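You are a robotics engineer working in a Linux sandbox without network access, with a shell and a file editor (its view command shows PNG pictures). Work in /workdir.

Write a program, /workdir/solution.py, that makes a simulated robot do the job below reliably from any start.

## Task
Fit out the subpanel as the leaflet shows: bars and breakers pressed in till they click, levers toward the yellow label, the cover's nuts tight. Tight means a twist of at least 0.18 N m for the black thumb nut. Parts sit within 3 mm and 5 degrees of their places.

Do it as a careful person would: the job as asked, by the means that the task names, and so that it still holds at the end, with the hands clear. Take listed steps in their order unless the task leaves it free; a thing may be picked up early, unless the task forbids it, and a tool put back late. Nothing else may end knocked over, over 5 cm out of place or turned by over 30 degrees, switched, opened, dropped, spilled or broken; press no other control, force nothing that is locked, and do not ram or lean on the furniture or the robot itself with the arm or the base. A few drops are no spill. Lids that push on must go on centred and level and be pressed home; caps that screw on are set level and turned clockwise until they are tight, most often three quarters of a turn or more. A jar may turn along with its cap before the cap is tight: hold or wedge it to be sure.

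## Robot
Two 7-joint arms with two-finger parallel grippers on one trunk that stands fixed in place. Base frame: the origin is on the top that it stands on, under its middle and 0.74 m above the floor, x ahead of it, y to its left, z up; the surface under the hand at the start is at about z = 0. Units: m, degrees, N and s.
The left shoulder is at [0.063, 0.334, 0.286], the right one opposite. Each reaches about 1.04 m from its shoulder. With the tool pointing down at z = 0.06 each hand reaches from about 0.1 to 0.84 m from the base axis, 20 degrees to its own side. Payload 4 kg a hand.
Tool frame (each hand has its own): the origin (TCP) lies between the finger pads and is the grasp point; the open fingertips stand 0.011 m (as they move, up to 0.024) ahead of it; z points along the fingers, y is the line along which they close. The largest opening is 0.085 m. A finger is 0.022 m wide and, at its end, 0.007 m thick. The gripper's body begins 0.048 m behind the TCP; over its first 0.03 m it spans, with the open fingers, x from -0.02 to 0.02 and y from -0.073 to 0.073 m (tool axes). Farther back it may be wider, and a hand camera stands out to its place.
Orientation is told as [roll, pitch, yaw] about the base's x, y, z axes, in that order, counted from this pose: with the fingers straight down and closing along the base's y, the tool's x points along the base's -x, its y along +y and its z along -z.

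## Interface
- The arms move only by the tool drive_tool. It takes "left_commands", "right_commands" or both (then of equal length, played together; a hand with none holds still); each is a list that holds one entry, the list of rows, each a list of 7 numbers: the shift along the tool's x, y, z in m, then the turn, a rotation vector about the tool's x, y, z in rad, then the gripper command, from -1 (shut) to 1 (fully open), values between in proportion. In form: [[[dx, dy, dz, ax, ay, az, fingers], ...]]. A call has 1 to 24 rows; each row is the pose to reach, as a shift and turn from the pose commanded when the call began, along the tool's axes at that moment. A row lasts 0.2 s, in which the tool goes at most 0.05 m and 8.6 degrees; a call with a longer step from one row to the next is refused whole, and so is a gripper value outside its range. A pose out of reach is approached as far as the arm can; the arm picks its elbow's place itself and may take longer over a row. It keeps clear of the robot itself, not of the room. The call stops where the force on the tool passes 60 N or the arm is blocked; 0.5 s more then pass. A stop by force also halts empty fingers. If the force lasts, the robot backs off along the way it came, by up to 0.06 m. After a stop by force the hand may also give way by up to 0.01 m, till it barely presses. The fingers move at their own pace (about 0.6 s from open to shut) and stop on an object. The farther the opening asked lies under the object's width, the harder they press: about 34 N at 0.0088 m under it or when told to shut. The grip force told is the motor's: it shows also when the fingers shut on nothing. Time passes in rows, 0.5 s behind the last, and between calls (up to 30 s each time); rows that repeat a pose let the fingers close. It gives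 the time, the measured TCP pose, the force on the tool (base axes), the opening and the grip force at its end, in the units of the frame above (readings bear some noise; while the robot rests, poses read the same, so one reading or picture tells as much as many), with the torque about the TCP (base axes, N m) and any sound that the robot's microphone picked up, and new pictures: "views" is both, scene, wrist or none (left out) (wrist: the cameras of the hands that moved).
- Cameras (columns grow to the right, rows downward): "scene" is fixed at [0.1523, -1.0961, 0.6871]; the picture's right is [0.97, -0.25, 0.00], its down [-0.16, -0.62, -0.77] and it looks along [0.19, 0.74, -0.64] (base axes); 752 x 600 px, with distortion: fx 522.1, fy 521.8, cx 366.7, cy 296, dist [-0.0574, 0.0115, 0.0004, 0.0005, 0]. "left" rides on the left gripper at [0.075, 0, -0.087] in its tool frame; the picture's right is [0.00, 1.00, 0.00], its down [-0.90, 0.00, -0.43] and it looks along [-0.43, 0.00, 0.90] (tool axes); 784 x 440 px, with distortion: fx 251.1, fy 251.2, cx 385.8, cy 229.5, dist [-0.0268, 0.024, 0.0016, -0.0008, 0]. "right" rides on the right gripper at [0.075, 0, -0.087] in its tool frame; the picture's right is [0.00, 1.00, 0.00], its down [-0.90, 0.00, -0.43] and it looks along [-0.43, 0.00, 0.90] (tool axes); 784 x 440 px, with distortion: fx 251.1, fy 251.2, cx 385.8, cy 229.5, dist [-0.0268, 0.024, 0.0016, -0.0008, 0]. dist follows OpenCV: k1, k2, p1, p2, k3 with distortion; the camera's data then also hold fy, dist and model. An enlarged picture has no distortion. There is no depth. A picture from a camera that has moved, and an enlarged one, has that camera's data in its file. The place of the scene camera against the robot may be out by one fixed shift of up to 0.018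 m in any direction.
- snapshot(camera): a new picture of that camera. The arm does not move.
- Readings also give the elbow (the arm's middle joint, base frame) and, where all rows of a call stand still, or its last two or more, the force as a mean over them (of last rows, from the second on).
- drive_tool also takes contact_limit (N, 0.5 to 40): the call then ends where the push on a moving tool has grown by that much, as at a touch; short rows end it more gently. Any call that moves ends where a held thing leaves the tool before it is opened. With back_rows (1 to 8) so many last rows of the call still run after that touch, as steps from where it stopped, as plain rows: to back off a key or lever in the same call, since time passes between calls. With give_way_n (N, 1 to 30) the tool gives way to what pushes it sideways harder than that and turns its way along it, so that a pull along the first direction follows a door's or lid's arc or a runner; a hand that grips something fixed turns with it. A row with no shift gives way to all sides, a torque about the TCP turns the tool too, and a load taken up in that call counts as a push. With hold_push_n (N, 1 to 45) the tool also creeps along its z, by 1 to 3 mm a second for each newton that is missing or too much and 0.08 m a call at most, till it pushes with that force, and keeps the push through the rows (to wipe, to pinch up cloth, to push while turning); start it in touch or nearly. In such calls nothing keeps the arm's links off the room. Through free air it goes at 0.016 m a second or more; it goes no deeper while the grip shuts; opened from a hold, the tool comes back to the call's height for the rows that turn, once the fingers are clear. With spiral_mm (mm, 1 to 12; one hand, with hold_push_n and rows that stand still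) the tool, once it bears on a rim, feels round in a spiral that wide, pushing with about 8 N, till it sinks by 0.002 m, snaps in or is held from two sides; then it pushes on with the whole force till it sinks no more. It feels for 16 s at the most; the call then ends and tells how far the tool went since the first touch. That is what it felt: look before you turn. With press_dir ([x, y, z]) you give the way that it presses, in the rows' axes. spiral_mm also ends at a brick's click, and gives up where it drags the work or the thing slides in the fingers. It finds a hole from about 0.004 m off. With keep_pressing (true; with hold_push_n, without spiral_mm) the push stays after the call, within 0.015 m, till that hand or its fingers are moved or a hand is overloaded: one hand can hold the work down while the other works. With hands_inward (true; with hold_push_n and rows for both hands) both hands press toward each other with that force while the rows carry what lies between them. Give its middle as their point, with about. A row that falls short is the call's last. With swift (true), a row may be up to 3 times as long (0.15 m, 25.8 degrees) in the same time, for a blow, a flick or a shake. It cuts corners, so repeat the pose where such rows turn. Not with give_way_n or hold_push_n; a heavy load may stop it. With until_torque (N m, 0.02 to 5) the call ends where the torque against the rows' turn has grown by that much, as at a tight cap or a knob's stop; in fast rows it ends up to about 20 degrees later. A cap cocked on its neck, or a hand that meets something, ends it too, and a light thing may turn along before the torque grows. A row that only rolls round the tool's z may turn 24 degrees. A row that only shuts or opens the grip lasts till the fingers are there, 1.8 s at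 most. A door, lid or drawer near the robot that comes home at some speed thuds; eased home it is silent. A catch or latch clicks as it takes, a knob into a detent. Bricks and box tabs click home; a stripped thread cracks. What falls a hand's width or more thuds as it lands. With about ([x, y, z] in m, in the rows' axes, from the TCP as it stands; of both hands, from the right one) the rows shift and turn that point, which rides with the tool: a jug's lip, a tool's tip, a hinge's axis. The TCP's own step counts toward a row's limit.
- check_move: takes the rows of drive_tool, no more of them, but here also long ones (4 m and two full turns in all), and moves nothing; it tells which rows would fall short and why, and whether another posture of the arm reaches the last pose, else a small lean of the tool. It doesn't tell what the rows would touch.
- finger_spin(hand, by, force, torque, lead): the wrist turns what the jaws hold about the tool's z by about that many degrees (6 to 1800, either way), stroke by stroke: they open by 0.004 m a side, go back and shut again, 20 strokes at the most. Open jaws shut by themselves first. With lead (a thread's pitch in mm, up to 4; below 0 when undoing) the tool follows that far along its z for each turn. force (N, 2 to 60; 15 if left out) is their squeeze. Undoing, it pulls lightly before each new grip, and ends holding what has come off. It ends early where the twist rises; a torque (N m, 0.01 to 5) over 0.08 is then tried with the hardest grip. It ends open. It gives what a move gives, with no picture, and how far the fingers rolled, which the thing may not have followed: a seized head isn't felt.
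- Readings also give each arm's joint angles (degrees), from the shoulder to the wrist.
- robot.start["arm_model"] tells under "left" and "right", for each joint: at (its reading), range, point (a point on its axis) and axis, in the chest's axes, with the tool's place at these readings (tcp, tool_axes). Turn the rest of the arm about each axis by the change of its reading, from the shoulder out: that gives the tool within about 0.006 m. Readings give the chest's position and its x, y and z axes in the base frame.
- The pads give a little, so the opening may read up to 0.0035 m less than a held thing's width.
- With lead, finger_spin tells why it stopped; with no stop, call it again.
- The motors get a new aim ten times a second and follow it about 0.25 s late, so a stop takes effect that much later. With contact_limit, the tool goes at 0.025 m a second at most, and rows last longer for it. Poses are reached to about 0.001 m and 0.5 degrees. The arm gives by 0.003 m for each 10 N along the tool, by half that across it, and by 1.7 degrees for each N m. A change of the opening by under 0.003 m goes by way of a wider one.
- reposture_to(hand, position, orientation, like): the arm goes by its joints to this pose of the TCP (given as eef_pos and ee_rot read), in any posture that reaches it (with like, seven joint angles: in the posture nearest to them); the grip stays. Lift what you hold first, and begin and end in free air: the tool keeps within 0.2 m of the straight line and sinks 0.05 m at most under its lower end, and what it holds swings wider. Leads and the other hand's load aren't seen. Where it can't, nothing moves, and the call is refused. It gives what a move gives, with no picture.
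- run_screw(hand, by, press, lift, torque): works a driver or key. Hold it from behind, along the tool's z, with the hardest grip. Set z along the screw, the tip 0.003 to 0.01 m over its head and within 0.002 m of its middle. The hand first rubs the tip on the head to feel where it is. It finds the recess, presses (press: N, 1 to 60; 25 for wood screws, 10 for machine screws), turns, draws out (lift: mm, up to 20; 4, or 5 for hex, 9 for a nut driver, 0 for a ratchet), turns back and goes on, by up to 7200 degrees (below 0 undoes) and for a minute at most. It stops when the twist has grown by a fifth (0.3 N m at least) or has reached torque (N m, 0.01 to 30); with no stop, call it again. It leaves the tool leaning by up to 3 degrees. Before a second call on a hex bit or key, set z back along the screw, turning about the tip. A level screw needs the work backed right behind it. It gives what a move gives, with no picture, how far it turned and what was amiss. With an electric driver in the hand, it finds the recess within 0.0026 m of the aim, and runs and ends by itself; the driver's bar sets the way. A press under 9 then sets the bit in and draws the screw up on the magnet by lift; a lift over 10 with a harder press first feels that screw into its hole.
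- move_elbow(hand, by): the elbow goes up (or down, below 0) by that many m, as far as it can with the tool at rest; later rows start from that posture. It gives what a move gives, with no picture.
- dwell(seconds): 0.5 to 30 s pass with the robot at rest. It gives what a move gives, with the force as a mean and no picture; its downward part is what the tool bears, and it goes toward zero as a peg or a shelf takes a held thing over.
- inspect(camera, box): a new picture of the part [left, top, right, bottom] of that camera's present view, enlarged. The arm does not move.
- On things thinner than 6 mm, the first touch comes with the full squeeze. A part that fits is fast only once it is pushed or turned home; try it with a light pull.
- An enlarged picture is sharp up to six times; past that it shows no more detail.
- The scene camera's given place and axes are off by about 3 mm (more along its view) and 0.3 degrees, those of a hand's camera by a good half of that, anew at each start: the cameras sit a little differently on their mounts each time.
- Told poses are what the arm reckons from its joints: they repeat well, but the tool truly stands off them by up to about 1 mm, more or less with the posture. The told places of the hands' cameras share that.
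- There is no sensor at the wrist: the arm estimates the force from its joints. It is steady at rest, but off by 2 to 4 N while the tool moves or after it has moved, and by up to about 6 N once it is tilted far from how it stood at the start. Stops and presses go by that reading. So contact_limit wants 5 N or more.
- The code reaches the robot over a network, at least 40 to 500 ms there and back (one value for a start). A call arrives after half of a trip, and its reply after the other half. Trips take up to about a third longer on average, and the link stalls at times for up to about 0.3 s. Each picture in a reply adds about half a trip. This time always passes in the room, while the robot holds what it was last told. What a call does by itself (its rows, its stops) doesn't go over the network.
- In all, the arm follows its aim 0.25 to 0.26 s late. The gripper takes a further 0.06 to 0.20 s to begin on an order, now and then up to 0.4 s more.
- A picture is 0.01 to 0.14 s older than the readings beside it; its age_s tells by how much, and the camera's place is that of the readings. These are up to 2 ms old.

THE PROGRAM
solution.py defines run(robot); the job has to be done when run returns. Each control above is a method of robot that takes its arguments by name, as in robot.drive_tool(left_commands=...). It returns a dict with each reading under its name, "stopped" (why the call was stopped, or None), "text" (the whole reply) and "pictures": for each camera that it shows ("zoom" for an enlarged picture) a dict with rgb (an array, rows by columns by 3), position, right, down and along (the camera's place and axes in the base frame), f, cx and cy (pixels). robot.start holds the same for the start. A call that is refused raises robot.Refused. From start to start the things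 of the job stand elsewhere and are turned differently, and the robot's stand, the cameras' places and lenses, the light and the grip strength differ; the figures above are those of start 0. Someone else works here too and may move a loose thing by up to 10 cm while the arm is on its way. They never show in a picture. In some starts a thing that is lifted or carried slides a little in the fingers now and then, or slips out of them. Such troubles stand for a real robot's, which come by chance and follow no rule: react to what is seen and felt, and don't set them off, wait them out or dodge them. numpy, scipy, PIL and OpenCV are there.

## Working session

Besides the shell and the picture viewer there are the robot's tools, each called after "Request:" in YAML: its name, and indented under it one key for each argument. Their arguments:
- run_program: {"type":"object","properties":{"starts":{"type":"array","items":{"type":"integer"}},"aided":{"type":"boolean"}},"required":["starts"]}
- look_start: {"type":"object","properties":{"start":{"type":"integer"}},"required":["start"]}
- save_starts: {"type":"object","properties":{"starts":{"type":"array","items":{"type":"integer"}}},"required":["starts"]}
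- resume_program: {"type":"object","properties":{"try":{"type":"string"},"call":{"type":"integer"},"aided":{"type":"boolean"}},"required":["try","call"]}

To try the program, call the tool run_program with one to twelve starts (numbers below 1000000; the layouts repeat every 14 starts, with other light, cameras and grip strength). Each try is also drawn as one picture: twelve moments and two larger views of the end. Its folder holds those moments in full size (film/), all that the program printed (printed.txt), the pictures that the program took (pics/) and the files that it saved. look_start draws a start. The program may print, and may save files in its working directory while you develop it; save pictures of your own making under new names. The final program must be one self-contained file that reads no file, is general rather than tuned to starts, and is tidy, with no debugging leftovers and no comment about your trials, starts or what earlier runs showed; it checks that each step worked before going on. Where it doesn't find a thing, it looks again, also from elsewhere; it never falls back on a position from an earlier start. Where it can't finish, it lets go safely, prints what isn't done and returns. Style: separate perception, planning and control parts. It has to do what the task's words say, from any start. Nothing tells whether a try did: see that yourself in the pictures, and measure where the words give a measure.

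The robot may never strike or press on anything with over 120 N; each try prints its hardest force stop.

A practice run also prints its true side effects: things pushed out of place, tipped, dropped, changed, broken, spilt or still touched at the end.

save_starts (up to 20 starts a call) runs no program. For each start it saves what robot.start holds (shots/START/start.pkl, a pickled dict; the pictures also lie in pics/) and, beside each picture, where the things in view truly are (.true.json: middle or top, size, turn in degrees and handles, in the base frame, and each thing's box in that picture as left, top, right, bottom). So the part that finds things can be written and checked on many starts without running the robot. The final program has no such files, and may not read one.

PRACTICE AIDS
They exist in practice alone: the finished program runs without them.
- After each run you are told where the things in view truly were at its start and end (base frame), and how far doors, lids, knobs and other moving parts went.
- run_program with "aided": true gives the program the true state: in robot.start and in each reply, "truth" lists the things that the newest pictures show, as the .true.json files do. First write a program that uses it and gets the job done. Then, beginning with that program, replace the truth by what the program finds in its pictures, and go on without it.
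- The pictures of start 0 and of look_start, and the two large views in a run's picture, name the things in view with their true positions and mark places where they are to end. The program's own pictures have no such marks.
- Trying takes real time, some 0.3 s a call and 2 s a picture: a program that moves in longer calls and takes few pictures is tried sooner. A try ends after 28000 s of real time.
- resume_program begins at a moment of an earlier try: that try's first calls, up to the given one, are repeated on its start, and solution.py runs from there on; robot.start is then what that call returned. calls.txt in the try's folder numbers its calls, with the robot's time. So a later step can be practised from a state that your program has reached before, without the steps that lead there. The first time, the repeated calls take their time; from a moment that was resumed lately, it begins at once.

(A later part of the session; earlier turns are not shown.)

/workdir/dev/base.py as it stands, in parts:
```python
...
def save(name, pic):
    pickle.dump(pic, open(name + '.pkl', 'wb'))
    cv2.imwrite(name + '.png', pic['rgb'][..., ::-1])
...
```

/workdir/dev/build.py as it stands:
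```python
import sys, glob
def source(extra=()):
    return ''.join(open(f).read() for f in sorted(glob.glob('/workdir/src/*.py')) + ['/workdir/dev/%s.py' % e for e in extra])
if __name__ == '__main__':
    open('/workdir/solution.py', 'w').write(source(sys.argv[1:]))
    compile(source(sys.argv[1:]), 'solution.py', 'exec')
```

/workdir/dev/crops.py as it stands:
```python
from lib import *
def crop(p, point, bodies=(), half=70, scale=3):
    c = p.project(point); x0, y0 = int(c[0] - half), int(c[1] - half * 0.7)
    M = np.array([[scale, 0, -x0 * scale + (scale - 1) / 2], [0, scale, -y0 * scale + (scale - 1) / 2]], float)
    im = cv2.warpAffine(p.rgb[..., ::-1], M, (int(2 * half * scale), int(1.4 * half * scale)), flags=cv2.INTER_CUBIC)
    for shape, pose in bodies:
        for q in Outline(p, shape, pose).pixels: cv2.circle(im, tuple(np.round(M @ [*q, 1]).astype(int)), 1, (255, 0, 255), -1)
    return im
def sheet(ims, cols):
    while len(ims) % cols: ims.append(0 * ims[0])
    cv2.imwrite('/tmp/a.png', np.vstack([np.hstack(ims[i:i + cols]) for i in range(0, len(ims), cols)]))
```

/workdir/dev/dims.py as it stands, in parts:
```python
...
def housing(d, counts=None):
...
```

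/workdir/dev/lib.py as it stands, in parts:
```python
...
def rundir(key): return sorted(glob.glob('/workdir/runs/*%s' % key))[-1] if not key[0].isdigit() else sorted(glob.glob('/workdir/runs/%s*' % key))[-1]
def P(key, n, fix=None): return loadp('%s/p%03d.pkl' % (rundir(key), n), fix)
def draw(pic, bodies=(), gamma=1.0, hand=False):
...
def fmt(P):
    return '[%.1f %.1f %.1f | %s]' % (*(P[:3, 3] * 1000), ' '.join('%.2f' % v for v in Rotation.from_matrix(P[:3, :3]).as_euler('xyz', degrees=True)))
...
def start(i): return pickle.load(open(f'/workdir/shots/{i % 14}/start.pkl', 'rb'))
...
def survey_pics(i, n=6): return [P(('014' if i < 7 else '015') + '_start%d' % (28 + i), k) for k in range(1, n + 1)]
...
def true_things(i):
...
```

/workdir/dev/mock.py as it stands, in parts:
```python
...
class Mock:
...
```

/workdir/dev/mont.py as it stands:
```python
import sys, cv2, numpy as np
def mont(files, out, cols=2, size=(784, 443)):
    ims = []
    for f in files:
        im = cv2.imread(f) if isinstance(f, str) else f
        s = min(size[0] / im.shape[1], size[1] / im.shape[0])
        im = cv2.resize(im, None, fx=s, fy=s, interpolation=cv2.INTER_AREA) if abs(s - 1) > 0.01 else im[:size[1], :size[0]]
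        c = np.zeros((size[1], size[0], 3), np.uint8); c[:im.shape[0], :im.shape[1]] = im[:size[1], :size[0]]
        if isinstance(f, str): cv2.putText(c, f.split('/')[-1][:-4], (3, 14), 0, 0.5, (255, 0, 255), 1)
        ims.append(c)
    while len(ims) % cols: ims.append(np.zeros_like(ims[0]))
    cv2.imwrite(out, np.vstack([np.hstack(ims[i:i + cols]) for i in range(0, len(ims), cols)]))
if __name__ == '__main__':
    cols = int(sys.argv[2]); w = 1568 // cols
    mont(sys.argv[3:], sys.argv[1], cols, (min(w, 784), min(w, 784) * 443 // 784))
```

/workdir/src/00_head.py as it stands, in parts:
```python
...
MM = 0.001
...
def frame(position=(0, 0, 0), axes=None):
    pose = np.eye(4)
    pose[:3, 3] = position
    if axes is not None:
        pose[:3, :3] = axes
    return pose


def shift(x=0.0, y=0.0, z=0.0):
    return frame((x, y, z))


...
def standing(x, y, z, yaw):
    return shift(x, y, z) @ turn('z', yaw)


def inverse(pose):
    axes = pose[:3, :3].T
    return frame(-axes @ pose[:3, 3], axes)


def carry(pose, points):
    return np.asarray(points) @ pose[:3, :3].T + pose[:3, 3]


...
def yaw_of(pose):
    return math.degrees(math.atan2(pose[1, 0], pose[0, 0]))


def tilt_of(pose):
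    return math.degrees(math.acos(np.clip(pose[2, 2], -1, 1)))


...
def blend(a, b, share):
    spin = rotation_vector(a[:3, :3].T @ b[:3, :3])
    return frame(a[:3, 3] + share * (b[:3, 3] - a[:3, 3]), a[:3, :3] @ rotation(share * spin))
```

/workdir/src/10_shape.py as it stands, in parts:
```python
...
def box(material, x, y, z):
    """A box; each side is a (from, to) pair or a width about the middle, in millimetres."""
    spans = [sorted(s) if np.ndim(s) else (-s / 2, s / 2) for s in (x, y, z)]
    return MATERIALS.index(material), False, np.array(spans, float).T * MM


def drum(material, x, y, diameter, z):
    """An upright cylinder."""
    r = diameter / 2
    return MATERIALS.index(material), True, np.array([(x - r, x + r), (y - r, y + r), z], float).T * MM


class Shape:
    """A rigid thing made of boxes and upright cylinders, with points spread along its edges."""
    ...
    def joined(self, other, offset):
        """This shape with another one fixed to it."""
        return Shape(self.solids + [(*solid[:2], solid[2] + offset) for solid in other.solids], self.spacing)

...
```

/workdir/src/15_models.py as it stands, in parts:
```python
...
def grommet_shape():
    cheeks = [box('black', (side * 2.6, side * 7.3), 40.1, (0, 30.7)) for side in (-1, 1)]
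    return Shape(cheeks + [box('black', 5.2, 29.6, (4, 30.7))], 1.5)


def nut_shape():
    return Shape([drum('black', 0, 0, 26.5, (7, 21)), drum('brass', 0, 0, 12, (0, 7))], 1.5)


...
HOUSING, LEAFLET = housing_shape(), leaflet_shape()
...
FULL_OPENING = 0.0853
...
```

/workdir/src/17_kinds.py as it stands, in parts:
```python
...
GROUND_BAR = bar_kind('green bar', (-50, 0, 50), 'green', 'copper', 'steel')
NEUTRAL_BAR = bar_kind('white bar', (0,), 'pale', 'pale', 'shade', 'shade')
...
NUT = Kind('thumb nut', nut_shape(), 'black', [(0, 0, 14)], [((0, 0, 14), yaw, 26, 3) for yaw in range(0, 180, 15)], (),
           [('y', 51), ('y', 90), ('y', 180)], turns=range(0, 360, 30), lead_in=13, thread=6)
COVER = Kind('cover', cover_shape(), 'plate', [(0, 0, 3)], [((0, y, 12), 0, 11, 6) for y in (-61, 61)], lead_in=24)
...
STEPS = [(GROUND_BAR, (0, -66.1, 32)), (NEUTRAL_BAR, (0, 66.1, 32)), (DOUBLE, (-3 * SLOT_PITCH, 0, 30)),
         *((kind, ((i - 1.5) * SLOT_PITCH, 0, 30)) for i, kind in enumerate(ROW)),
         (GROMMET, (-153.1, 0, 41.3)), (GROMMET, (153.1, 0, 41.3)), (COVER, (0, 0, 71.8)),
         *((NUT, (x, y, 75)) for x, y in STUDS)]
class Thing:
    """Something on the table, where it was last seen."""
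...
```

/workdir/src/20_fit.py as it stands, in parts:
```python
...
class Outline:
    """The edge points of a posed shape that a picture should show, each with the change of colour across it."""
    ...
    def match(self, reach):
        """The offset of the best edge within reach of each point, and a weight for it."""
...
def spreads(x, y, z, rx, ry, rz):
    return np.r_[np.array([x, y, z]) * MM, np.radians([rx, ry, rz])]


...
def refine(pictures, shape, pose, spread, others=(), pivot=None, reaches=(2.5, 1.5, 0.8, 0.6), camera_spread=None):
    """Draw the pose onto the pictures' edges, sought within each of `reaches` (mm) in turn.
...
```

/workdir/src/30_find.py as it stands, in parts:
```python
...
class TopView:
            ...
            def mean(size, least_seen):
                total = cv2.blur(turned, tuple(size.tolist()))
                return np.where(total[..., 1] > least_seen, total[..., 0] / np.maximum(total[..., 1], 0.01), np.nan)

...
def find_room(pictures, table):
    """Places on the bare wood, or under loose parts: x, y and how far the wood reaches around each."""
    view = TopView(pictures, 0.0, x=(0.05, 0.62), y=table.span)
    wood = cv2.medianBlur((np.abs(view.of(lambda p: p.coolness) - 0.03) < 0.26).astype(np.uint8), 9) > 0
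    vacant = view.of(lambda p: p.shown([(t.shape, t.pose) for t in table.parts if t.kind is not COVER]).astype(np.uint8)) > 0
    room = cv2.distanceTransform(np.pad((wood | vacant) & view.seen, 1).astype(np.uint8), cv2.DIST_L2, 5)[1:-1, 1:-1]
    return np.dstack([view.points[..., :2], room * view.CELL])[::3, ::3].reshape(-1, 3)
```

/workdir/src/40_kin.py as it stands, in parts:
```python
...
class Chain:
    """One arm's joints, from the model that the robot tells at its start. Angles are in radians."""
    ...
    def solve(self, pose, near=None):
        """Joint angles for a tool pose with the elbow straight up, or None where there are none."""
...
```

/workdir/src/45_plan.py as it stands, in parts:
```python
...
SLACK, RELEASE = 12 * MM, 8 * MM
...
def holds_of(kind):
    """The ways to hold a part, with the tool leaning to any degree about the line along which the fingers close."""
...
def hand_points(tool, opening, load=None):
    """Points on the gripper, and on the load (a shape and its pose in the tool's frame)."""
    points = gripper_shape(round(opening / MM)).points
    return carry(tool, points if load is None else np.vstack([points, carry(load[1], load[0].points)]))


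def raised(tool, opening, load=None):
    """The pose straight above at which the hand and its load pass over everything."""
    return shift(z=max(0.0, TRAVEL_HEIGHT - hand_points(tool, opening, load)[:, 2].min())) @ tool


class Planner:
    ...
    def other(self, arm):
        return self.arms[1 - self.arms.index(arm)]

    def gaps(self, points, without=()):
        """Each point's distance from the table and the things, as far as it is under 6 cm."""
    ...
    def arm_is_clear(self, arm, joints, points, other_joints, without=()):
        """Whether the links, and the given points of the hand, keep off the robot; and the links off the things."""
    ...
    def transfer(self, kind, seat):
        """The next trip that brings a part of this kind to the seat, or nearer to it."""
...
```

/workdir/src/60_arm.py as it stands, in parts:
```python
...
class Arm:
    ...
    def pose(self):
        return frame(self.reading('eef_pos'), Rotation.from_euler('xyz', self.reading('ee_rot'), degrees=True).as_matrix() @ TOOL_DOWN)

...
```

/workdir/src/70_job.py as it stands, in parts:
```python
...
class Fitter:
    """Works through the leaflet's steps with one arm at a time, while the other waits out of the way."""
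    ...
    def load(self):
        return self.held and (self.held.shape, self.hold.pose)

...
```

View /tmp/a.png

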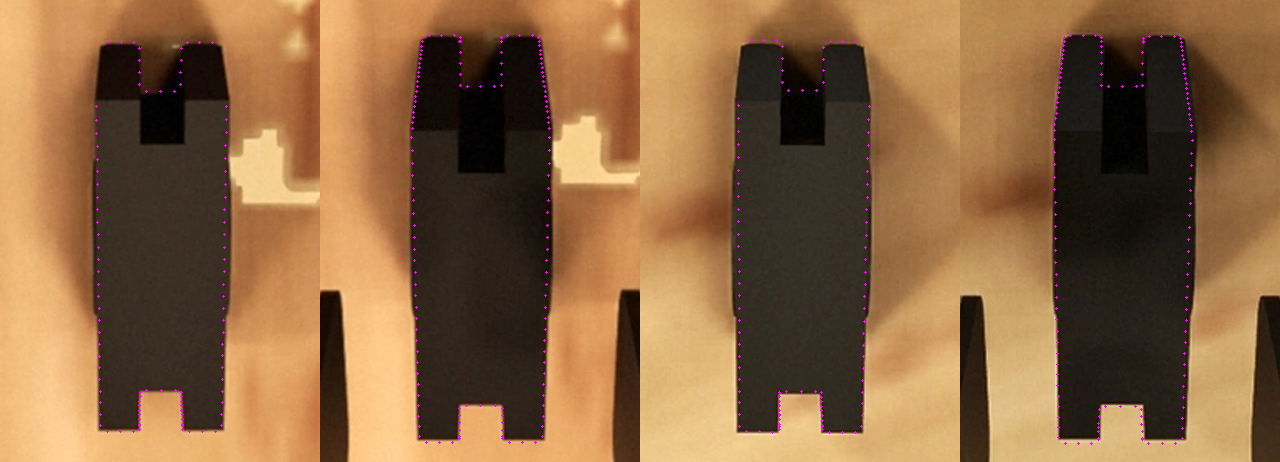

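```bash
cd /workdir && python3 - <<'E'
import sys; sys.path.insert(0,'dev')
from lib import *
from crops import sheet, crop
ims=[cv2.resize(draw(P('017',n),gamma=0.5),(784,440)) for n in (70,71,72,77)]
sheet(ims,2)
for i in range(14):
    h,ps=true_things(i)
    print(i,[p.kind.name for p in ps if p.pose[2,3]>0.002])
E
```

```text
0 ['grommet', 'cover', 'yellow breaker', 'blue breaker', 'blue breaker', 'white bar', 'green bar', 'thumb nut']
1 ['grommet', 'cover', 'blue breaker', 'yellow breaker', 'white bar', 'thumb nut']
2 ['grommet', 'cover', 'red breaker', 'yellow breaker', 'blue breaker', 'yellow breaker', 'green bar', 'thumb nut', 'thumb nut']
3 ['cover', 'green breaker', 'red breaker', 'yellow breaker', 'blue breaker', 'thumb nut']
4 ['grommet', 'cover', 'blue breaker', 'red breaker', 'yellow breaker', 'green bar', 'thumb nut']
5 ['cover', 'green breaker', 'red breaker', 'yellow breaker', 'yellow breaker', 'green bar', 'thumb nut']
6 ['cover', 'green breaker', 'red breaker', 'yellow breaker', 'red breaker', 'blue breaker']
7 ['cover', 'yellow breaker', 'blue breaker', 'blue breaker', 'yellow breaker', 'green bar', 'thumb nut']
8 ['grommet', 'cover', 'green breaker', 'yellow breaker', 'blue breaker', 'blue breaker', 'yellow breaker', 'thumb nut']
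9 ['grommet', 'cover', 'red breaker', 'yellow breaker', 'blue breaker', 'green bar']
10 ['cover', 'green breaker', 'red breaker', 'blue breaker', 'yellow breaker', 'white bar', 'green bar']
11 ['cover', 'yellow breaker', 'blue breaker', 'blue breaker', 'green bar']
12 ['cover', 'green breaker', 'red breaker', 'blue breaker', 'blue breaker', 'thumb nut']
13 ['grommet', 'grommet', 'cover', 'red breaker', 'white bar', 'thumb nut']
```

View /tmp/a.png

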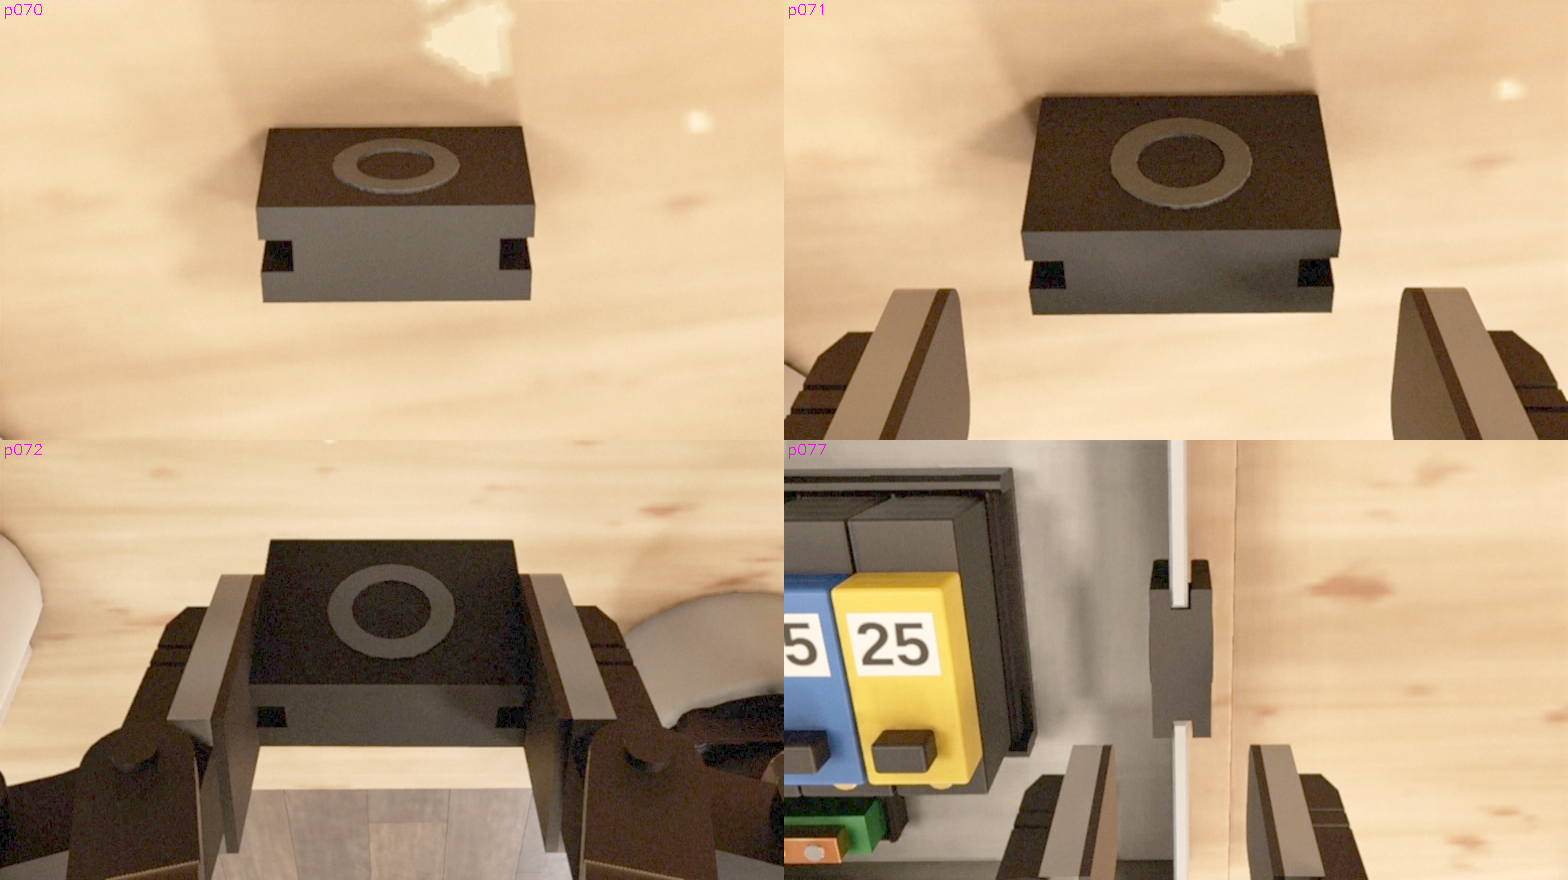

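```bash
cd /workdir && cat > dev/dims4.py <<'E'
from lib import *
def gs(W=7.3, G=2.6, L=40.1, C=29.6, H=30.7, B=7.8, BL=16, BH=23, U=4):
    cheeks = [box('black', (side * G, side * W), L, (0, H)) for side in (-1, 1)]
    return Shape(cheeks + [box('black', 2*G, C, (U, H))] + [box('black', (s*W, s*B), BL, (8, BH)) for s in (-1,1)], 1.5)
sets=[((73,74),standing(0.1951,0.145,-0.0007,180)),((64,65),standing(0.0425,0.6027,-0.0007,68.1)),((70,71),standing(0.126,0.2136,-0.0007,172.6))]
sets=[([P('017',n) for n in ns],p) for ns,p in sets]
def cost(par, z=0.01, show=False):
    S=gs(**par); c=0
    for ps,pose in sets:
        f=refine(ps,S,pose,spreads(3,3,z,.1,.1,3),reaches=(1.5,0.8))
        for p in ps:
            o=Outline(p,S,f.pose); d,w=o.match(0.8*MM*o.scale); d=d/o.scale/MM
            c+=np.mean(np.minimum(d**2,0.16)*w+(1-w)*0.05)
        if show: print(fmt(f.pose),round(f.score,2))
    return c
par=dict(W=7.4, G=2.6, L=40.1, C=29.6, H=30.7, B=7.9, BL=16, BH=23, U=4)
best=cost(par)
for step in (0.2,0.1,0.05):
  for it in range(2):
    for k in par:
        for s in (1,-1):
            while True:
                q=dict(par); q[k]+=s*step*(10 if k in('BL','BH','U') else 1); c=cost(q)
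                if c<best-1e-4: best,par=c,q
                else: break
    print(best,{k:round(v,2) for k,v in par.items()})
cost(par,3,True)
E
cd dev && time python3 dims4.py
```

```text
0.14297761002425907 {'W': 7.6, 'G': 2.6, 'L': 39.9, 'C': 29.6, 'H': 30.7, 'B': 8.3, 'BL': 16, 'BH': 23, 'U': 6.0}
0.12941273982307402 {'W': 7.6, 'G': 2.6, 'L': 39.9, 'C': 30.0, 'H': 30.3, 'B': 8.3, 'BL': 16, 'BH': 23, 'U': 6.0}
0.10816974724890228 {'W': 7.6, 'G': 2.6, 'L': 40.1, 'C': 29.9, 'H': 29.9, 'B': 8.3, 'BL': 15.0, 'BH': 22.0, 'U': 5.0}
0.10282696983082269 {'W': 7.6, 'G': 2.6, 'L': 40.2, 'C': 30.1, 'H': 29.9, 'B': 8.3, 'BL': 16.0, 'BH': 22.0, 'U': 5.0}
0.10272267595016486 {'W': 7.6, 'G': 2.6, 'L': 40.2, 'C': 30.05, 'H': 29.9, 'B': 8.3, 'BL': 16.0, 'BH': 22.0, 'U': 5.0}
0.10272267595016486 {'W': 7.6, 'G': 2.6, 'L': 40.2, 'C': 30.05, 'H': 29.9, 'B': 8.3, 'BL': 16.0, 'BH': 22.0, 'U': 5.0}
[195.2 144.8 -0.6 | 0.00 -0.01 179.86] 0.94
[43.0 602.6 -1.3 | 0.00 0.01 67.71] 0.9
[125.9 213.6 -0.6 | -0.01 -0.03 172.61] 0.98
real	0m6.788s
user	0m6.962s
sys	0m0.020s
```

```bash
cd /workdir && python3 - <<'E'
s=open('src/15_models.py').read()
s=s.replace("""    cheeks = [box('black', (side * 2.6, side * 7.3), 40.1, (0, 30.7)) for side in (-1, 1)]
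    return Shape(cheeks + [box('black', 5.2, 29.6, (4, 30.7))], 1.5)
""","""    cheeks = [box('black', (side * 2.55, side * 7.6), 40.2, (0, 30)) for side in (-1, 1)]
    rings = [box('black', (side * 7.6, side * 8.3), 16, (8, 22)) for side in (-1, 1)]
    return Shape(cheeks + rings + [box('black', 5.1, 30, (4.5, 30))], 1.5)
""")
open('src/15_models.py','w').write(s)
s=open('src/17_kinds.py').read()
s=s.replace("41.3)","41)")
open('src/17_kinds.py','w').write(s)
import sys; sys.path.insert(0,'dev')
from lib import *
from crops import sheet, crop
def st(n): return pickle.load(open(rundir('017')+'/p%03d.pkl'%n,'rb'))['state']
ims=[]
for n,pose in ((83,standing(.1893,.6086,.003,0)),(84,standing(.1893,.6086,.003,0)),(88,standing(.1528,.4133,-.0007,0))):
    p=P('017',n); f=refine([p],NUT.shape,pose,spreads(3,3,.01,.1,.1,.1)); ims.append(cv2.resize(draw(p,[(NUT.shape,f.pose)],0.5),(588,330)))
for n in (85,86,87):
    p=P('017',n); s=st(n)
    b=[(NUT.shape,p.tool@s['hold'][0])] if n<87 else [(NUT.shape,s['housing']@shift(-.1342,-.074,.075))]
    ims.append(cv2.resize(draw(p,b+[(COVER.shape,s['housing']@shift(z=0.0718))],0.5),(588,330)))
for n in (15,16):
    p=P('017',n); f=refine([p],NEUTRAL_BAR.shape,standing(.1894,-.0147,-.0007,160.5),spreads(3,3,.01,.1,.1,1)); ims.append(cv2.resize(draw(p,[(NEUTRAL_BAR.shape,f.pose)],1),(588,330)))
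p=P('017',82); s=st(82); ims.append(cv2.resize(draw(p,[(COVER.shape,s['housing']@shift(z=0.0718))],1),(588,330)))
sheet(ims,3)
E
```

```text
(no output)
```

View /tmp/a.png

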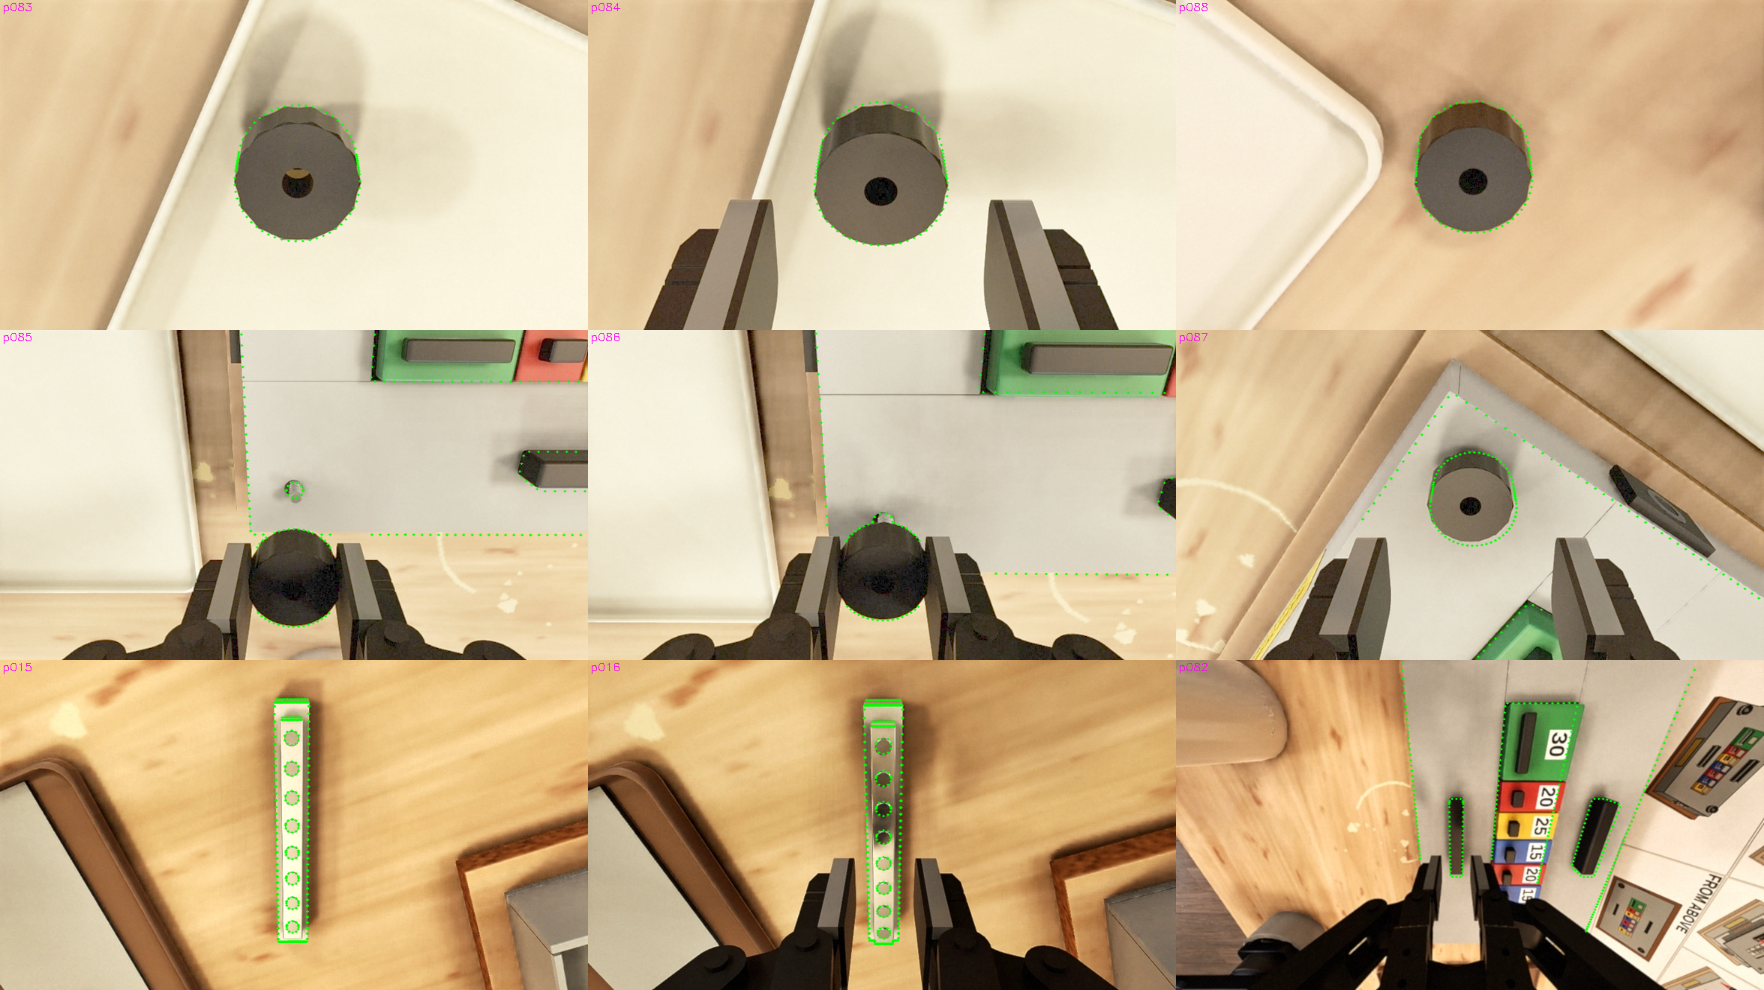

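```bash
cd /workdir && cat > dev/dims5.py <<'E'
from lib import *
def st(n): return pickle.load(open(rundir('017')+'/p%03d.pkl'%n,'rb'))['state']
def gs(D=26.5, A=7, B=21): return Shape([drum('black', 0, 0, D, (A, B)), drum('brass', 0, 0, 12, (0, A))], 1.5)
sets=[((83,84),standing(.1893,.6086,.003,0)),((88,),standing(.1528,.4133,-.0007,0)),((87,),st(87)['housing']@shift(-.1342,-.074,.0745))]
sets=[([P('017',n) for n in ns],p) for ns,p in sets]
def cost(par, z=0.01, show=False):
    S=gs(**par); c=0
    for ps,pose in sets:
        f=refine(ps,S,pose,spreads(3,3,z,.1,.1,.1),reaches=(1.5,0.8))
        for p in ps:
            o=Outline(p,S,f.pose); d,w=o.match(0.8*MM*o.scale); d=d/o.scale/MM
            c+=np.mean(np.minimum(d**2,0.16)*w+(1-w)*0.05)
        if show: print(fmt(f.pose),round(f.score,2), fmt(inverse(pose)@f.pose))
    return c
par=dict(D=26.3,A=7,B=21)
best=cost(par)
for step in (0.2,0.1,0.05):
  for it in range(2):
    for k in par:
        for s in (1,-1):
            while True:
                q=dict(par); q[k]+=s*step; c=cost(q)
                if c<best-1e-4: best,par=c,q
                else: break
    print(best,{k:round(v,2) for k,v in par.items()})
cost(par,3,True)
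E
cd dev && time python3 dims5.py; grep -A12 "layout 0$" /tmp/mock0.txt | head -5;  grep -A5 "layout 6$" /tmp/mock0.txt | head -5; python3 - <<'E'
from lib import *
for i in range(14):
    h,ps=true_things(i)
    print(i, 'H', fmt(h.pose), [ (p.kind.name[:7], (p.pose[:3,3]*1000).round().astype(int).tolist(), round(yaw_of(p.pose))) for p in ps if p.kind in (GROUND_BAR,NEUTRAL_BAR,NUT)])
E
```

```text
0.13812496402525165 {'D': 26.1, 'A': 7.8, 'B': 21}
0.13812496402525165 {'D': 26.1, 'A': 7.8, 'B': 21}
0.13702286611065947 {'D': 26.1, 'A': 7.8, 'B': 20.9}
0.13580867730097235 {'D': 26.1, 'A': 7.6, 'B': 20.8}
0.13203070602721742 {'D': 26.15, 'A': 7.6, 'B': 20.7}
0.13203070602721742 {'D': 26.15, 'A': 7.6, 'B': 20.7}
[189.1 609.2 2.6 | 0.00 0.00 -0.00] 0.88 [-0.2 0.6 -0.4 | 0.00 0.00 -0.00]
[153.1 413.0 0.0 | 0.00 0.00 -0.00] 0.93 [0.3 -0.3 0.7 | 0.00 0.00 -0.00]
[273.0 356.7 74.2 | -0.01 0.26 -90.87] 0.92 [0.0 -1.1 -0.3 | 0.00 -0.00 0.00]
layout 0
    44 green bar ('right', 'seat', 'hold 0 cost 22') 0.1s
    70 green bar ('right', 'seat', 'hold 0 cost 9') 0.0s
green bar: the fingers did not close on it as they should
    95 green bar ('right', 'seat', 'hold 0 cost 13') 0.0s
layout 6
    44 green bar None 0.0s
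green bar: none is in sight and within reach
    48 green bar None 0.0s
green bar: none is in sight and within reach
0 H [356.0 -306.0 0.0 | 0.00 0.00 -72.00] [('white b', [369, -667, 4], 4), ('green b', [322, 14, 4], 1), ('thumb n', [158, 127, 0], 18), ('thumb n', [317, 59, 4], 120)]
1 H [363.0 107.0 0.0 | 0.00 0.00 -7.00] [('white b', [365, -260, 4], -8), ('green b', [194, 583, 0], -67), ('thumb n', [267, 688, 0], -15), ('thumb n', [536, 424, 4], -47)]
2 H [347.0 179.0 0.0 | 0.00 0.00 -170.00] [('white b', [443, -14, 0], 159), ('green b', [297, 490, 4], -90), ('thumb n', [390, 413, 4], 160), ('thumb n', [385, 337, 13], -16)]
3 H [346.0 220.0 0.0 | 0.00 0.00 -91.00] [('white b', [189, -15, 0], 160), ('green b', [206, 703, 0], 143), ('thumb n', [189, 609, 4], 88), ('thumb n', [153, 413, 0], 159)]
4 H [297.0 -243.0 0.0 | 0.00 0.00 178.00] [('white b', [269, -397, 0], -170), ('green b', [307, 45, 4], 180), ('thumb n', [178, 124, 4], -86), ('thumb n', [487, -21, 0], -38)]
5 H [368.0 219.0 0.0 | 0.00 0.00 -82.00] [('white b', [183, -28, 0], 14), ('green b', [247, 540, 4], -90), ('thumb n', [430, 611, 4], -141), ('thumb n', [128, 680, 0], 132)]
6 H [430.0 174.0 0.0 | 0.00 0.00 -85.00] [('white b', [455, -56, 0], 156), ('green b', [165, 371, 0], 80), ('thumb n', [203, 215, 0], -22), ('thumb n', [230, 333, 0], -176)]
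7 H [328.0 125.0 0.0 | 0.00 0.00 -169.00] [('white b', [445, -92, 0], -178), ('green b', [335, 461, 4], -8), ('thumb n', [246, 454, 10], -134), ('thumb n', [137, 441, 0], -26)]
8 H [302.0 150.0 0.0 | 0.00 0.00 0.00] [('white b', [226, -14, 0], -149), ('green b', [396, 673, 0], 153), ('thumb n', [313, 504, 4], -56), ('thumb n', [99, 474, 0], -76)]
9 H [392.0 170.0 0.0 | 0.00 0.00 -87.00] [('white b', [489, -77, 0], -177), ('green b', [370, 462, 4], 150), ('thumb n', [444, 659, 0], 71), ('thumb n', [139, 328, 0], 54)]
10 H [388.0 -296.0 0.0 | 0.00 0.00 94.00] [('white b', [386, -621, 4], -3), ('green b', [297, 90, 4], -90), ('thumb n', [155, 88, 0], 174), ('thumb n', [157, -167, 0], 3)]
11 H [324.0 161.0 0.0 | 0.00 0.00 -6.00] [('white b', [209, -64, 0], 164), ('green b', [338, 512, 4], 174), ('thumb n', [186, 482, 0], -19), ('thumb n', [149, 338, 0], 32)]
12 H [376.0 178.0 0.0 | 0.00 0.00 -92.00] [('white b', [466, -62, 0], 152), ('green b', [144, 452, 0], 144), ('thumb n', [305, 542, 4], 51), ('thumb n', [39, 455, 0], -27)]
13 H [241.0 -29.0 0.0 | 0.00 0.00 -87.00] [('white b', [338, -374, 4], 6), ('green b', [157, 425, 0], -8), ('thumb n', [341, 352, 4], -55), ('thumb n', [501, 172, 0], 88)]
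real	0m1.392s
user	0m1.522s
sys	0m0.068s
```

```bash
cd /workdir && python3 - <<'E'
s=open('src/15_models.py').read()
s=s.replace("Shape([drum('black', 0, 0, 26.5, (7, 21)), drum('brass', 0, 0, 12, (0, 7))], 1.5)","Shape([drum('black', 0, 0, 26.1, (7.5, 21)), drum('brass', 0, 0, 12, (0, 7.5))], 1.5)")
open('src/15_models.py','w').write(s)
E
cat > dev/t_plan.py <<'E'
from mock import *
def setup(i):
    m = Mock(i); f = Fitter(m); t = f.table
    t.housing, t.leaflet, t.parts, t.span = Thing(HOUSING, m.housing.pose), m.leaflet, list(m.parts), m.span
    fn = '/tmp/room%d.npy' % i
    try: t.room = np.load(fn)
    except Exception:
        t.room = find_room(survey_pics(i), t); np.save(fn, t.room)
    return m, f
def why(pl, arm, pose, hold, part, opening):
    tool, load, without = pose @ inverse(hold.pose), (part.shape, hold.pose), [part]
    if tool[2, 2] > -0.56 or abs(tool[2, 1]) > 0.2: return 'steep'
    if (joints := arm.chain.solve(tool)) is None: return 'ik'
    points = hand_points(tool, min(opening, FULL_OPENING))
    floor = min(carry(pose, part.shape.points)[:, 2].min(), 4 * MM)
    if points[:, 2].min() - floor < 1.2 * MM: return 'floor'
    if pl.gaps(points, without).min() < 1.2 * MM: return 'things'
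    top = raised(tool, opening, load)
    for share in (0, 0.5, 1):
        tool_there = blend(tool, top, share)
        joints = arm.chain.solve(tool_there, joints)
        if joints is None: return 'ik%s' % share
        if not pl.arm_is_clear(arm, joints, hand_points(tool_there, opening, load), pl.parking[pl.other(arm)], without): return 'clear%s' % share
    return 'ok'
if __name__ == '__main__':
    for i in map(int, sys.argv[1:]):
        m, f = setup(i); pl = f.planner
        for kind, off in STEPS:
            seat = frame(np.array(off) * MM); t0 = time.time()
            t = pl.transfer(kind, seat)
            part = t.part if t else [p for p in f.table.parts if p.kind is kind][0]
            if not t or t.place is not None:
                print(i, kind.name, fmt(part.pose), 'foot %.0f' % (np.linalg.norm(np.abs(part.pose[:2, 3]) - (0.063, 0.334)) / MM), t and (t.arm.side, 'lean %.0f' % (180 - tilt_of(part.pose @ inverse(t.hold.pose))), t.hold.cost, fmt(t.place)), '%.1fs' % (time.time() - t0))
                for arm in f.arms:
                    c = collections.Counter(why(pl, arm, part.pose, h, part, h.width + SLACK) for h in holds_of(kind)); c.pop('steep', 0)
                    print('       ', arm.side, dict(c))
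            f.table.parts.remove(part); f.table.housing.shape = f.table.housing.shape.joined(kind.shape, seat[:3, 3])
E
cd dev && OMP_NUM_THREADS=1 python3 t_plan.py 0 1 2 3 4 5 6 7 8 9 10 11 12 13
```

```text
2 green breaker [152.0 417.0 0.0 | 0.00 0.00 169.00] foot 122 ('left', 'lean 30', 7.0, '[401.0 -1.0 0.0 | 0.00 0.00 180.00]') 1.2s
        left {'ik': 122, 'ok': 10, 'things': 8}
        right {'ik': 115, 'clear0': 25}
2 grommet [160.0 658.0 0.0 | 0.00 0.00 -124.00] foot 338 ('left', 'lean 0', 0.0, '[140.0 -1.0 0.0 | 0.00 0.00 150.00]') 2.8s
        left {'ok': 60, 'ik': 24}
        right {'ik': 84}
2 thumb nut [384.9 336.9 13.1 | 16.00 90.00 0.00] foot 322 None 0.2s
        left {'ik': 14, 'things': 14}
        right {'ik': 24, 'ik0.5': 4}
3 red breaker [239.0 470.0 4.0 | 0.00 0.00 37.00] foot 222 ('left', 'lean 15', 4.0, '[167.0 130.0 0.0 | 0.00 0.00 -90.00]') 1.5s
        left {'ik': 80, 'ok': 52, 'things': 8}
        right {'ik': 104, 'ik0.5': 2, 'clear0': 14, 'things': 11, 'ik1': 6, 'ok': 3}
3 blue breaker [96.0 521.0 0.0 | 0.00 0.00 68.00] foot 190 ('left', 'lean 15', 4.0, '[167.0 166.0 0.0 | 0.00 0.00 -30.00]') 0.8s
        left {'ik': 111, 'ok': 29}
        right {'ik': 126, 'clear0': 14}
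3 grommet [126.0 213.0 0.0 | 0.00 0.00 173.00] foot 136 ('right', 'lean 15', 4.0, '[167.0 148.0 0.0 | 0.00 0.00 180.00]') 0.7s
        left {'ik': 72, 'clear0': 6, 'things': 6}
        right {'clear0': 42, 'ik': 24, 'ok': 9, 'things': 9}
3 thumb nut [153.0 413.0 0.0 | 0.00 0.00 159.00] foot 120 ('right', 'lean 15', 3.0, '[176.0 184.0 0.0 | 0.00 0.00 180.00]') 2.2s
        left {'ik': 292, 'things': 10, 'ok': 34}
        right {'ik': 214, 'clear0': 90, 'ok': 6, 'ik1': 6, 'things': 20}
4 white bar [269.0 -397.0 0.0 | 0.00 0.00 -170.00] foot 215 ('right', 'lean 15', 6.0, '[320.0 -396.0 0.0 | 0.00 0.00 180.00]') 0.7s
        left {'ik': 40}
        right {'ik': 32, 'things': 3, 'ok': 2, 'floor': 3}
4 blue breaker [116.0 108.0 0.0 | 0.00 0.00 172.00] foot 232 ('left', 'lean 15', 4.0, '[221.0 -72.0 0.0 | 0.00 0.00 -120.00]') 0.9s
        left {'ik': 99, 'clear0': 17, 'ok': 18, 'things': 6}
        right {'clear0': 70, 'ik': 46, 'ok': 24}
4 yellow breaker [113.0 -47.0 0.0 | 0.00 0.00 32.00] foot 291 ('left', 'lean 15', 4.0, '[185.0 -63.0 0.0 | 0.00 0.00 30.00]') 1.6s
        left {'clear0': 78, 'ok': 23, 'ik': 31, 'things': 8}
        right {'clear0': 74, 'ik': 54, 'ok': 12}
4 grommet [88.0 218.0 0.0 | 0.00 0.00 24.00] foot 119 None 36.6s
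        left {'ik': 75, 'ok': 9}
        right {'clear0': 66, 'ok': 9, 'ik': 9}
4 thumb nut [178.0 124.0 4.0 | 0.00 0.00 -86.00] foot 239 None 146.1s
        left {'ik': 220, 'ok': 90, 'clear0': 26}
        right {'ok': 174, 'ik': 39, 'clear0': 118, 'ik0.5': 5}
5 blue breaker [101.0 513.0 0.0 | 0.00 0.00 177.00] foot 183 ('left', 'lean 15', 4.0, '[194.0 238.0 0.0 | 0.00 0.00 30.00]') 0.6s
        left {'ik': 112, 'ok': 27, 'ik0.5': 1}
        right {'ik': 129, 'clear0': 11}
5 grommet [93.0 249.0 0.0 | 0.00 0.00 30.00] foot 90 ('right', 'lean 30', 6.0, '[194.0 130.0 0.0 | 0.00 0.00 0.00]') 3.0s
        left {'ik': 75, 'ok': 6, 'clear0': 3}
        right {'clear0': 63, 'ok': 9, 'ik': 12}
5 grommet [105.0 418.0 0.0 | 0.00 0.00 146.00] foot 94 ('left', 'lean 30', 6.0, '[212.0 148.0 0.0 | 0.00 0.00 0.00]') 0.7s
        left {'ik': 75, 'ok': 6, 'clear0': 3}
        right {'ik': 48, 'clear0': 33, 'things': 3}
6 green bar [165.0 371.0 0.0 | 0.00 0.00 80.00] foot 109 None 0.1s
        left {'ik': 38, 'floor': 2}
        right {'ik': 28, 'clear0': 9, 'floor': 3}
7 green breaker [142.0 519.0 0.0 | 0.00 0.00 76.00] foot 201 ('left', 'lean 15', 4.0, '[302.0 296.0 0.0 | 0.00 0.00 90.00]') 0.6s
        left {'ik': 111, 'ok': 29}
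        right {'ik': 126, 'clear0': 14}
7 grommet [157.0 337.0 0.0 | 0.00 0.00 112.00] foot 94 ('left', 'lean 30', 6.0, '[194.0 278.0 0.0 | 0.00 0.00 120.00]') 1.0s
        left {'ik': 75, 'ok': 6, 'things': 3}
        right {'clear0': 45, 'ik1': 3, 'ik': 30, 'things': 3, 'ok': 3}
7 thumb nut [137.0 441.0 0.0 | 0.00 0.00 -26.00] foot 130 ('right', 'lean 30', 6.0, '[374.0 305.0 0.0 | 0.00 0.00 -150.00]') 1.7s
        left {'ik': 285, 'ok': 48, 'ik0.5': 3}
        right {'ik': 230, 'clear0': 86, 'ok': 16, 'ik1': 4}
7 thumb nut [245.7 453.9 9.4 | 0.00 51.00 -134.00] foot 218 None 0.1s
        left {'ik': 24, 'ok': 6, 'floor': 2}
        right {'clear0': 12, 'ik': 20}
8 red breaker [158.0 365.0 0.0 | 0.00 0.00 123.00] foot 100 ('left', 'lean 30', 7.0, '[212.0 314.0 0.0 | 0.00 0.00 90.00]') 1.1s
        left {'ik': 126, 'ok': 11, 'things': 3}
        right {'clear0': 76, 'ik': 58, 'things': 6}
8 grommet [229.0 645.0 0.0 | 0.00 0.00 60.00] foot 353 None 60.0s
        left {'ok': 57, 'ik': 27}
        right {'ik': 84}
8 thumb nut [99.0 474.0 0.0 | 0.00 0.00 -76.00] foot 145 ('right', 'lean 30', 6.0, '[509.0 305.0 0.0 | 0.00 0.00 -120.00]') 1.8s
        left {'ik': 286, 'ok': 48, 'ik0.5': 2}
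        right {'ik': 256, 'clear0': 68, 'ok': 12}
9 green breaker [131.0 480.0 0.0 | 0.00 0.00 55.00] foot 161 ('left', 'lean 15', 4.0, '[221.0 98.0 0.0 | 0.00 0.00 0.00]') 1.5s
        left {'ik': 109, 'ok': 24, 'things': 5, 'ik0.5': 2}
        right {'ik': 114, 'clear0': 14, 'ik1': 7, 'things': 2, 'ok': 3}
9 grommet [235.0 437.0 4.0 | 0.00 0.00 -26.00] foot 200 ('left', 'lean 15', 3.0, '[410.0 -37.0 0.0 | 0.00 0.00 -90.00]') 0.9s
        left {'ik': 61, 'ok': 21, 'things': 2}
        right {'ik': 66, 'clear0': 18}
9 thumb nut [139.0 328.0 0.0 | 0.00 0.00 54.00] foot 76 ('right', 'lean 30', 6.0, '[473.0 -55.0 0.0 | 0.00 0.00 60.00]') 2.0s
        left {'ik': 312, 'clear0': 10, 'things': 8, 'ok': 6}
        right {'clear0': 209, 'ik': 108, 'ok': 11, 'ik1': 2, 'things': 6}
10 thumb nut [157.0 -167.0 0.0 | 0.00 0.00 3.00] foot 192 ('left', 'lean 15', 3.0, '[194.0 -168.0 0.0 | 0.00 0.00 0.00]') 2.3s
        left {'clear0': 170, 'ik': 44, 'ok': 98, 'things': 22, 'ik0.5': 2}
        right {'ik': 262, 'ok': 40, 'things': 16, 'clear0': 18}
11 red breaker [175.0 411.0 0.0 | 0.00 0.00 128.00] foot 136 ('right', 'lean 15', 4.0, '[419.0 314.0 0.0 | 0.00 0.00 90.00]') 1.0s
        left {'ik': 122, 'ok': 14, 'things': 3, 'ik0.5': 1}
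        right {'ik': 82, 'clear0': 34, 'ok': 21, 'things': 3}
11 grommet [218.0 643.0 0.0 | 0.00 0.00 -29.00] foot 346 ('left', 'lean 0', 0.0, '[158.0 -10.0 0.0 | 0.00 0.00 -120.00]') 3.7s
        left {'ik': 27, 'ok': 57}
        right {'ik': 84}
11 grommet [295.0 342.0 0.0 | 0.00 0.00 -32.00] foot 232 ('right', 'lean 15', 3.0, '[428.0 305.0 0.0 | 0.00 0.00 -90.00]') 1.4s
        left {'ik': 57, 'ok': 24, 'things': 3}
        right {'ik1': 12, 'ok': 24, 'ik': 36, 'things': 12}
11 thumb nut [186.0 482.0 0.0 | 0.00 0.00 -19.00] foot 192 ('left', 'lean 15', 3.0, '[176.0 -10.0 0.0 | 0.00 0.00 -120.00]') 2.3s
        left {'ik': 255, 'ok': 78, 'ik0.5': 3}
        right {'ik': 278, 'clear0': 30, 'ok': 20, 'ik1': 4, 'things': 4}
11 thumb nut [149.0 338.0 0.0 | 0.00 0.00 32.00] foot 86 ('right', 'lean 15', 3.0, '[428.0 305.0 0.0 | 0.00 0.00 -60.00]') 3.5s
        left {'ik': 303, 'ok': 19, 'things': 12, 'clear0': 2}
        right {'clear0': 150, 'ik': 124, 'ok': 5, 'ik1': 4, 'things': 49, 'clear1': 4}
12 green bar [144.0 452.0 0.0 | 0.00 0.00 144.00] foot 143 ('right', 'lean 30', 10.0, '[185.0 125.0 0.0 | 0.00 0.00 120.00]') 1.5s
        left {'ik': 36, 'floor': 4}
        right {'ik': 30, 'floor': 6, 'ik1': 2, 'ok': 2}
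12 grommet [206.0 316.0 0.0 | 0.00 0.00 -96.00] foot 144 ('right', 'lean 0', 0.0, '[203.0 98.0 0.0 | 0.00 0.00 -150.00]') 4.3s
        left {'ik': 72, 'things': 7, 'ok': 5}
        right {'clear0': 21, 'ok': 28, 'ik': 27, 'things': 8}
12 thumb nut [39.0 455.0 0.0 | 0.00 0.00 -27.00] foot 123 ('left', 'lean 30', 6.0, '[374.0 -64.0 0.0 | 0.00 0.00 -150.00]') 1.9s
        left {'ik': 289, 'ok': 44, 'ik0.5': 3}
        right {'ik': 242, 'clear0': 94}
13 green bar [157.0 425.0 0.0 | 0.00 0.00 -8.00] foot 131 ('left', 'lean 30', 9.0, '[203.0 196.0 0.0 | 0.00 0.00 30.00]') 0.6s
        left {'ik': 35, 'floor': 3, 'ok': 2}
        right {'ik': 40}
13 blue breaker [139.0 254.0 0.0 | 0.00 0.00 8.00] foot 110 ('right', 'lean 15', 4.0, '[203.0 196.0 0.0 | 0.00 0.00 60.00]') 1.1s
        left {'ik': 125, 'ok': 7, 'things': 8}
        right {'clear0': 77, 'ok': 27, 'ik': 28, 'things': 8}<sys>:0: UserWarning: Gimbal lock detected. Setting third angle to zero since it is not possible to uniquely determine all angles.
```

```bash
cd /workdir && ls runs/017_start3/film | head -20; python3 - <<'E'
import sys; sys.path.insert(0,'dev')
from lib import *
import glob
fs=sorted(glob.glob('runs/017_start3/film/*.png'))
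ims=[cv2.imread('start0/pics/000_scene.png'), cv2.imread(fs[10])]
print([i.shape for i in ims])
h=600
ims=[cv2.resize(i,None,fx=h/i.shape[0],fy=h/i.shape[0]) for i in ims]
cv2.imwrite('/tmp/a.png',np.hstack(ims))
s=start(3); c=Chain(s,'left'); print(c.points.round(3))
E
```

```text
00_0s.png
01_35s.png
02_93s.png
03_135s.png
04_193s.png
05_275s.png
06_347s.png
07_482s.png
08_663s.png
09_822s.png
10_1006s.png
11_1149s.png
[(600, 752, 3), (400, 640, 3)]
[[0.06  0.33  0.158]
 [0.055 0.331 0.286]
 [0.061 0.414 0.479]
 [0.081 0.496 0.672]
 [0.072 0.698 0.623]
 [0.065 0.801 0.599]
 [0.065 0.801 0.431]]
```

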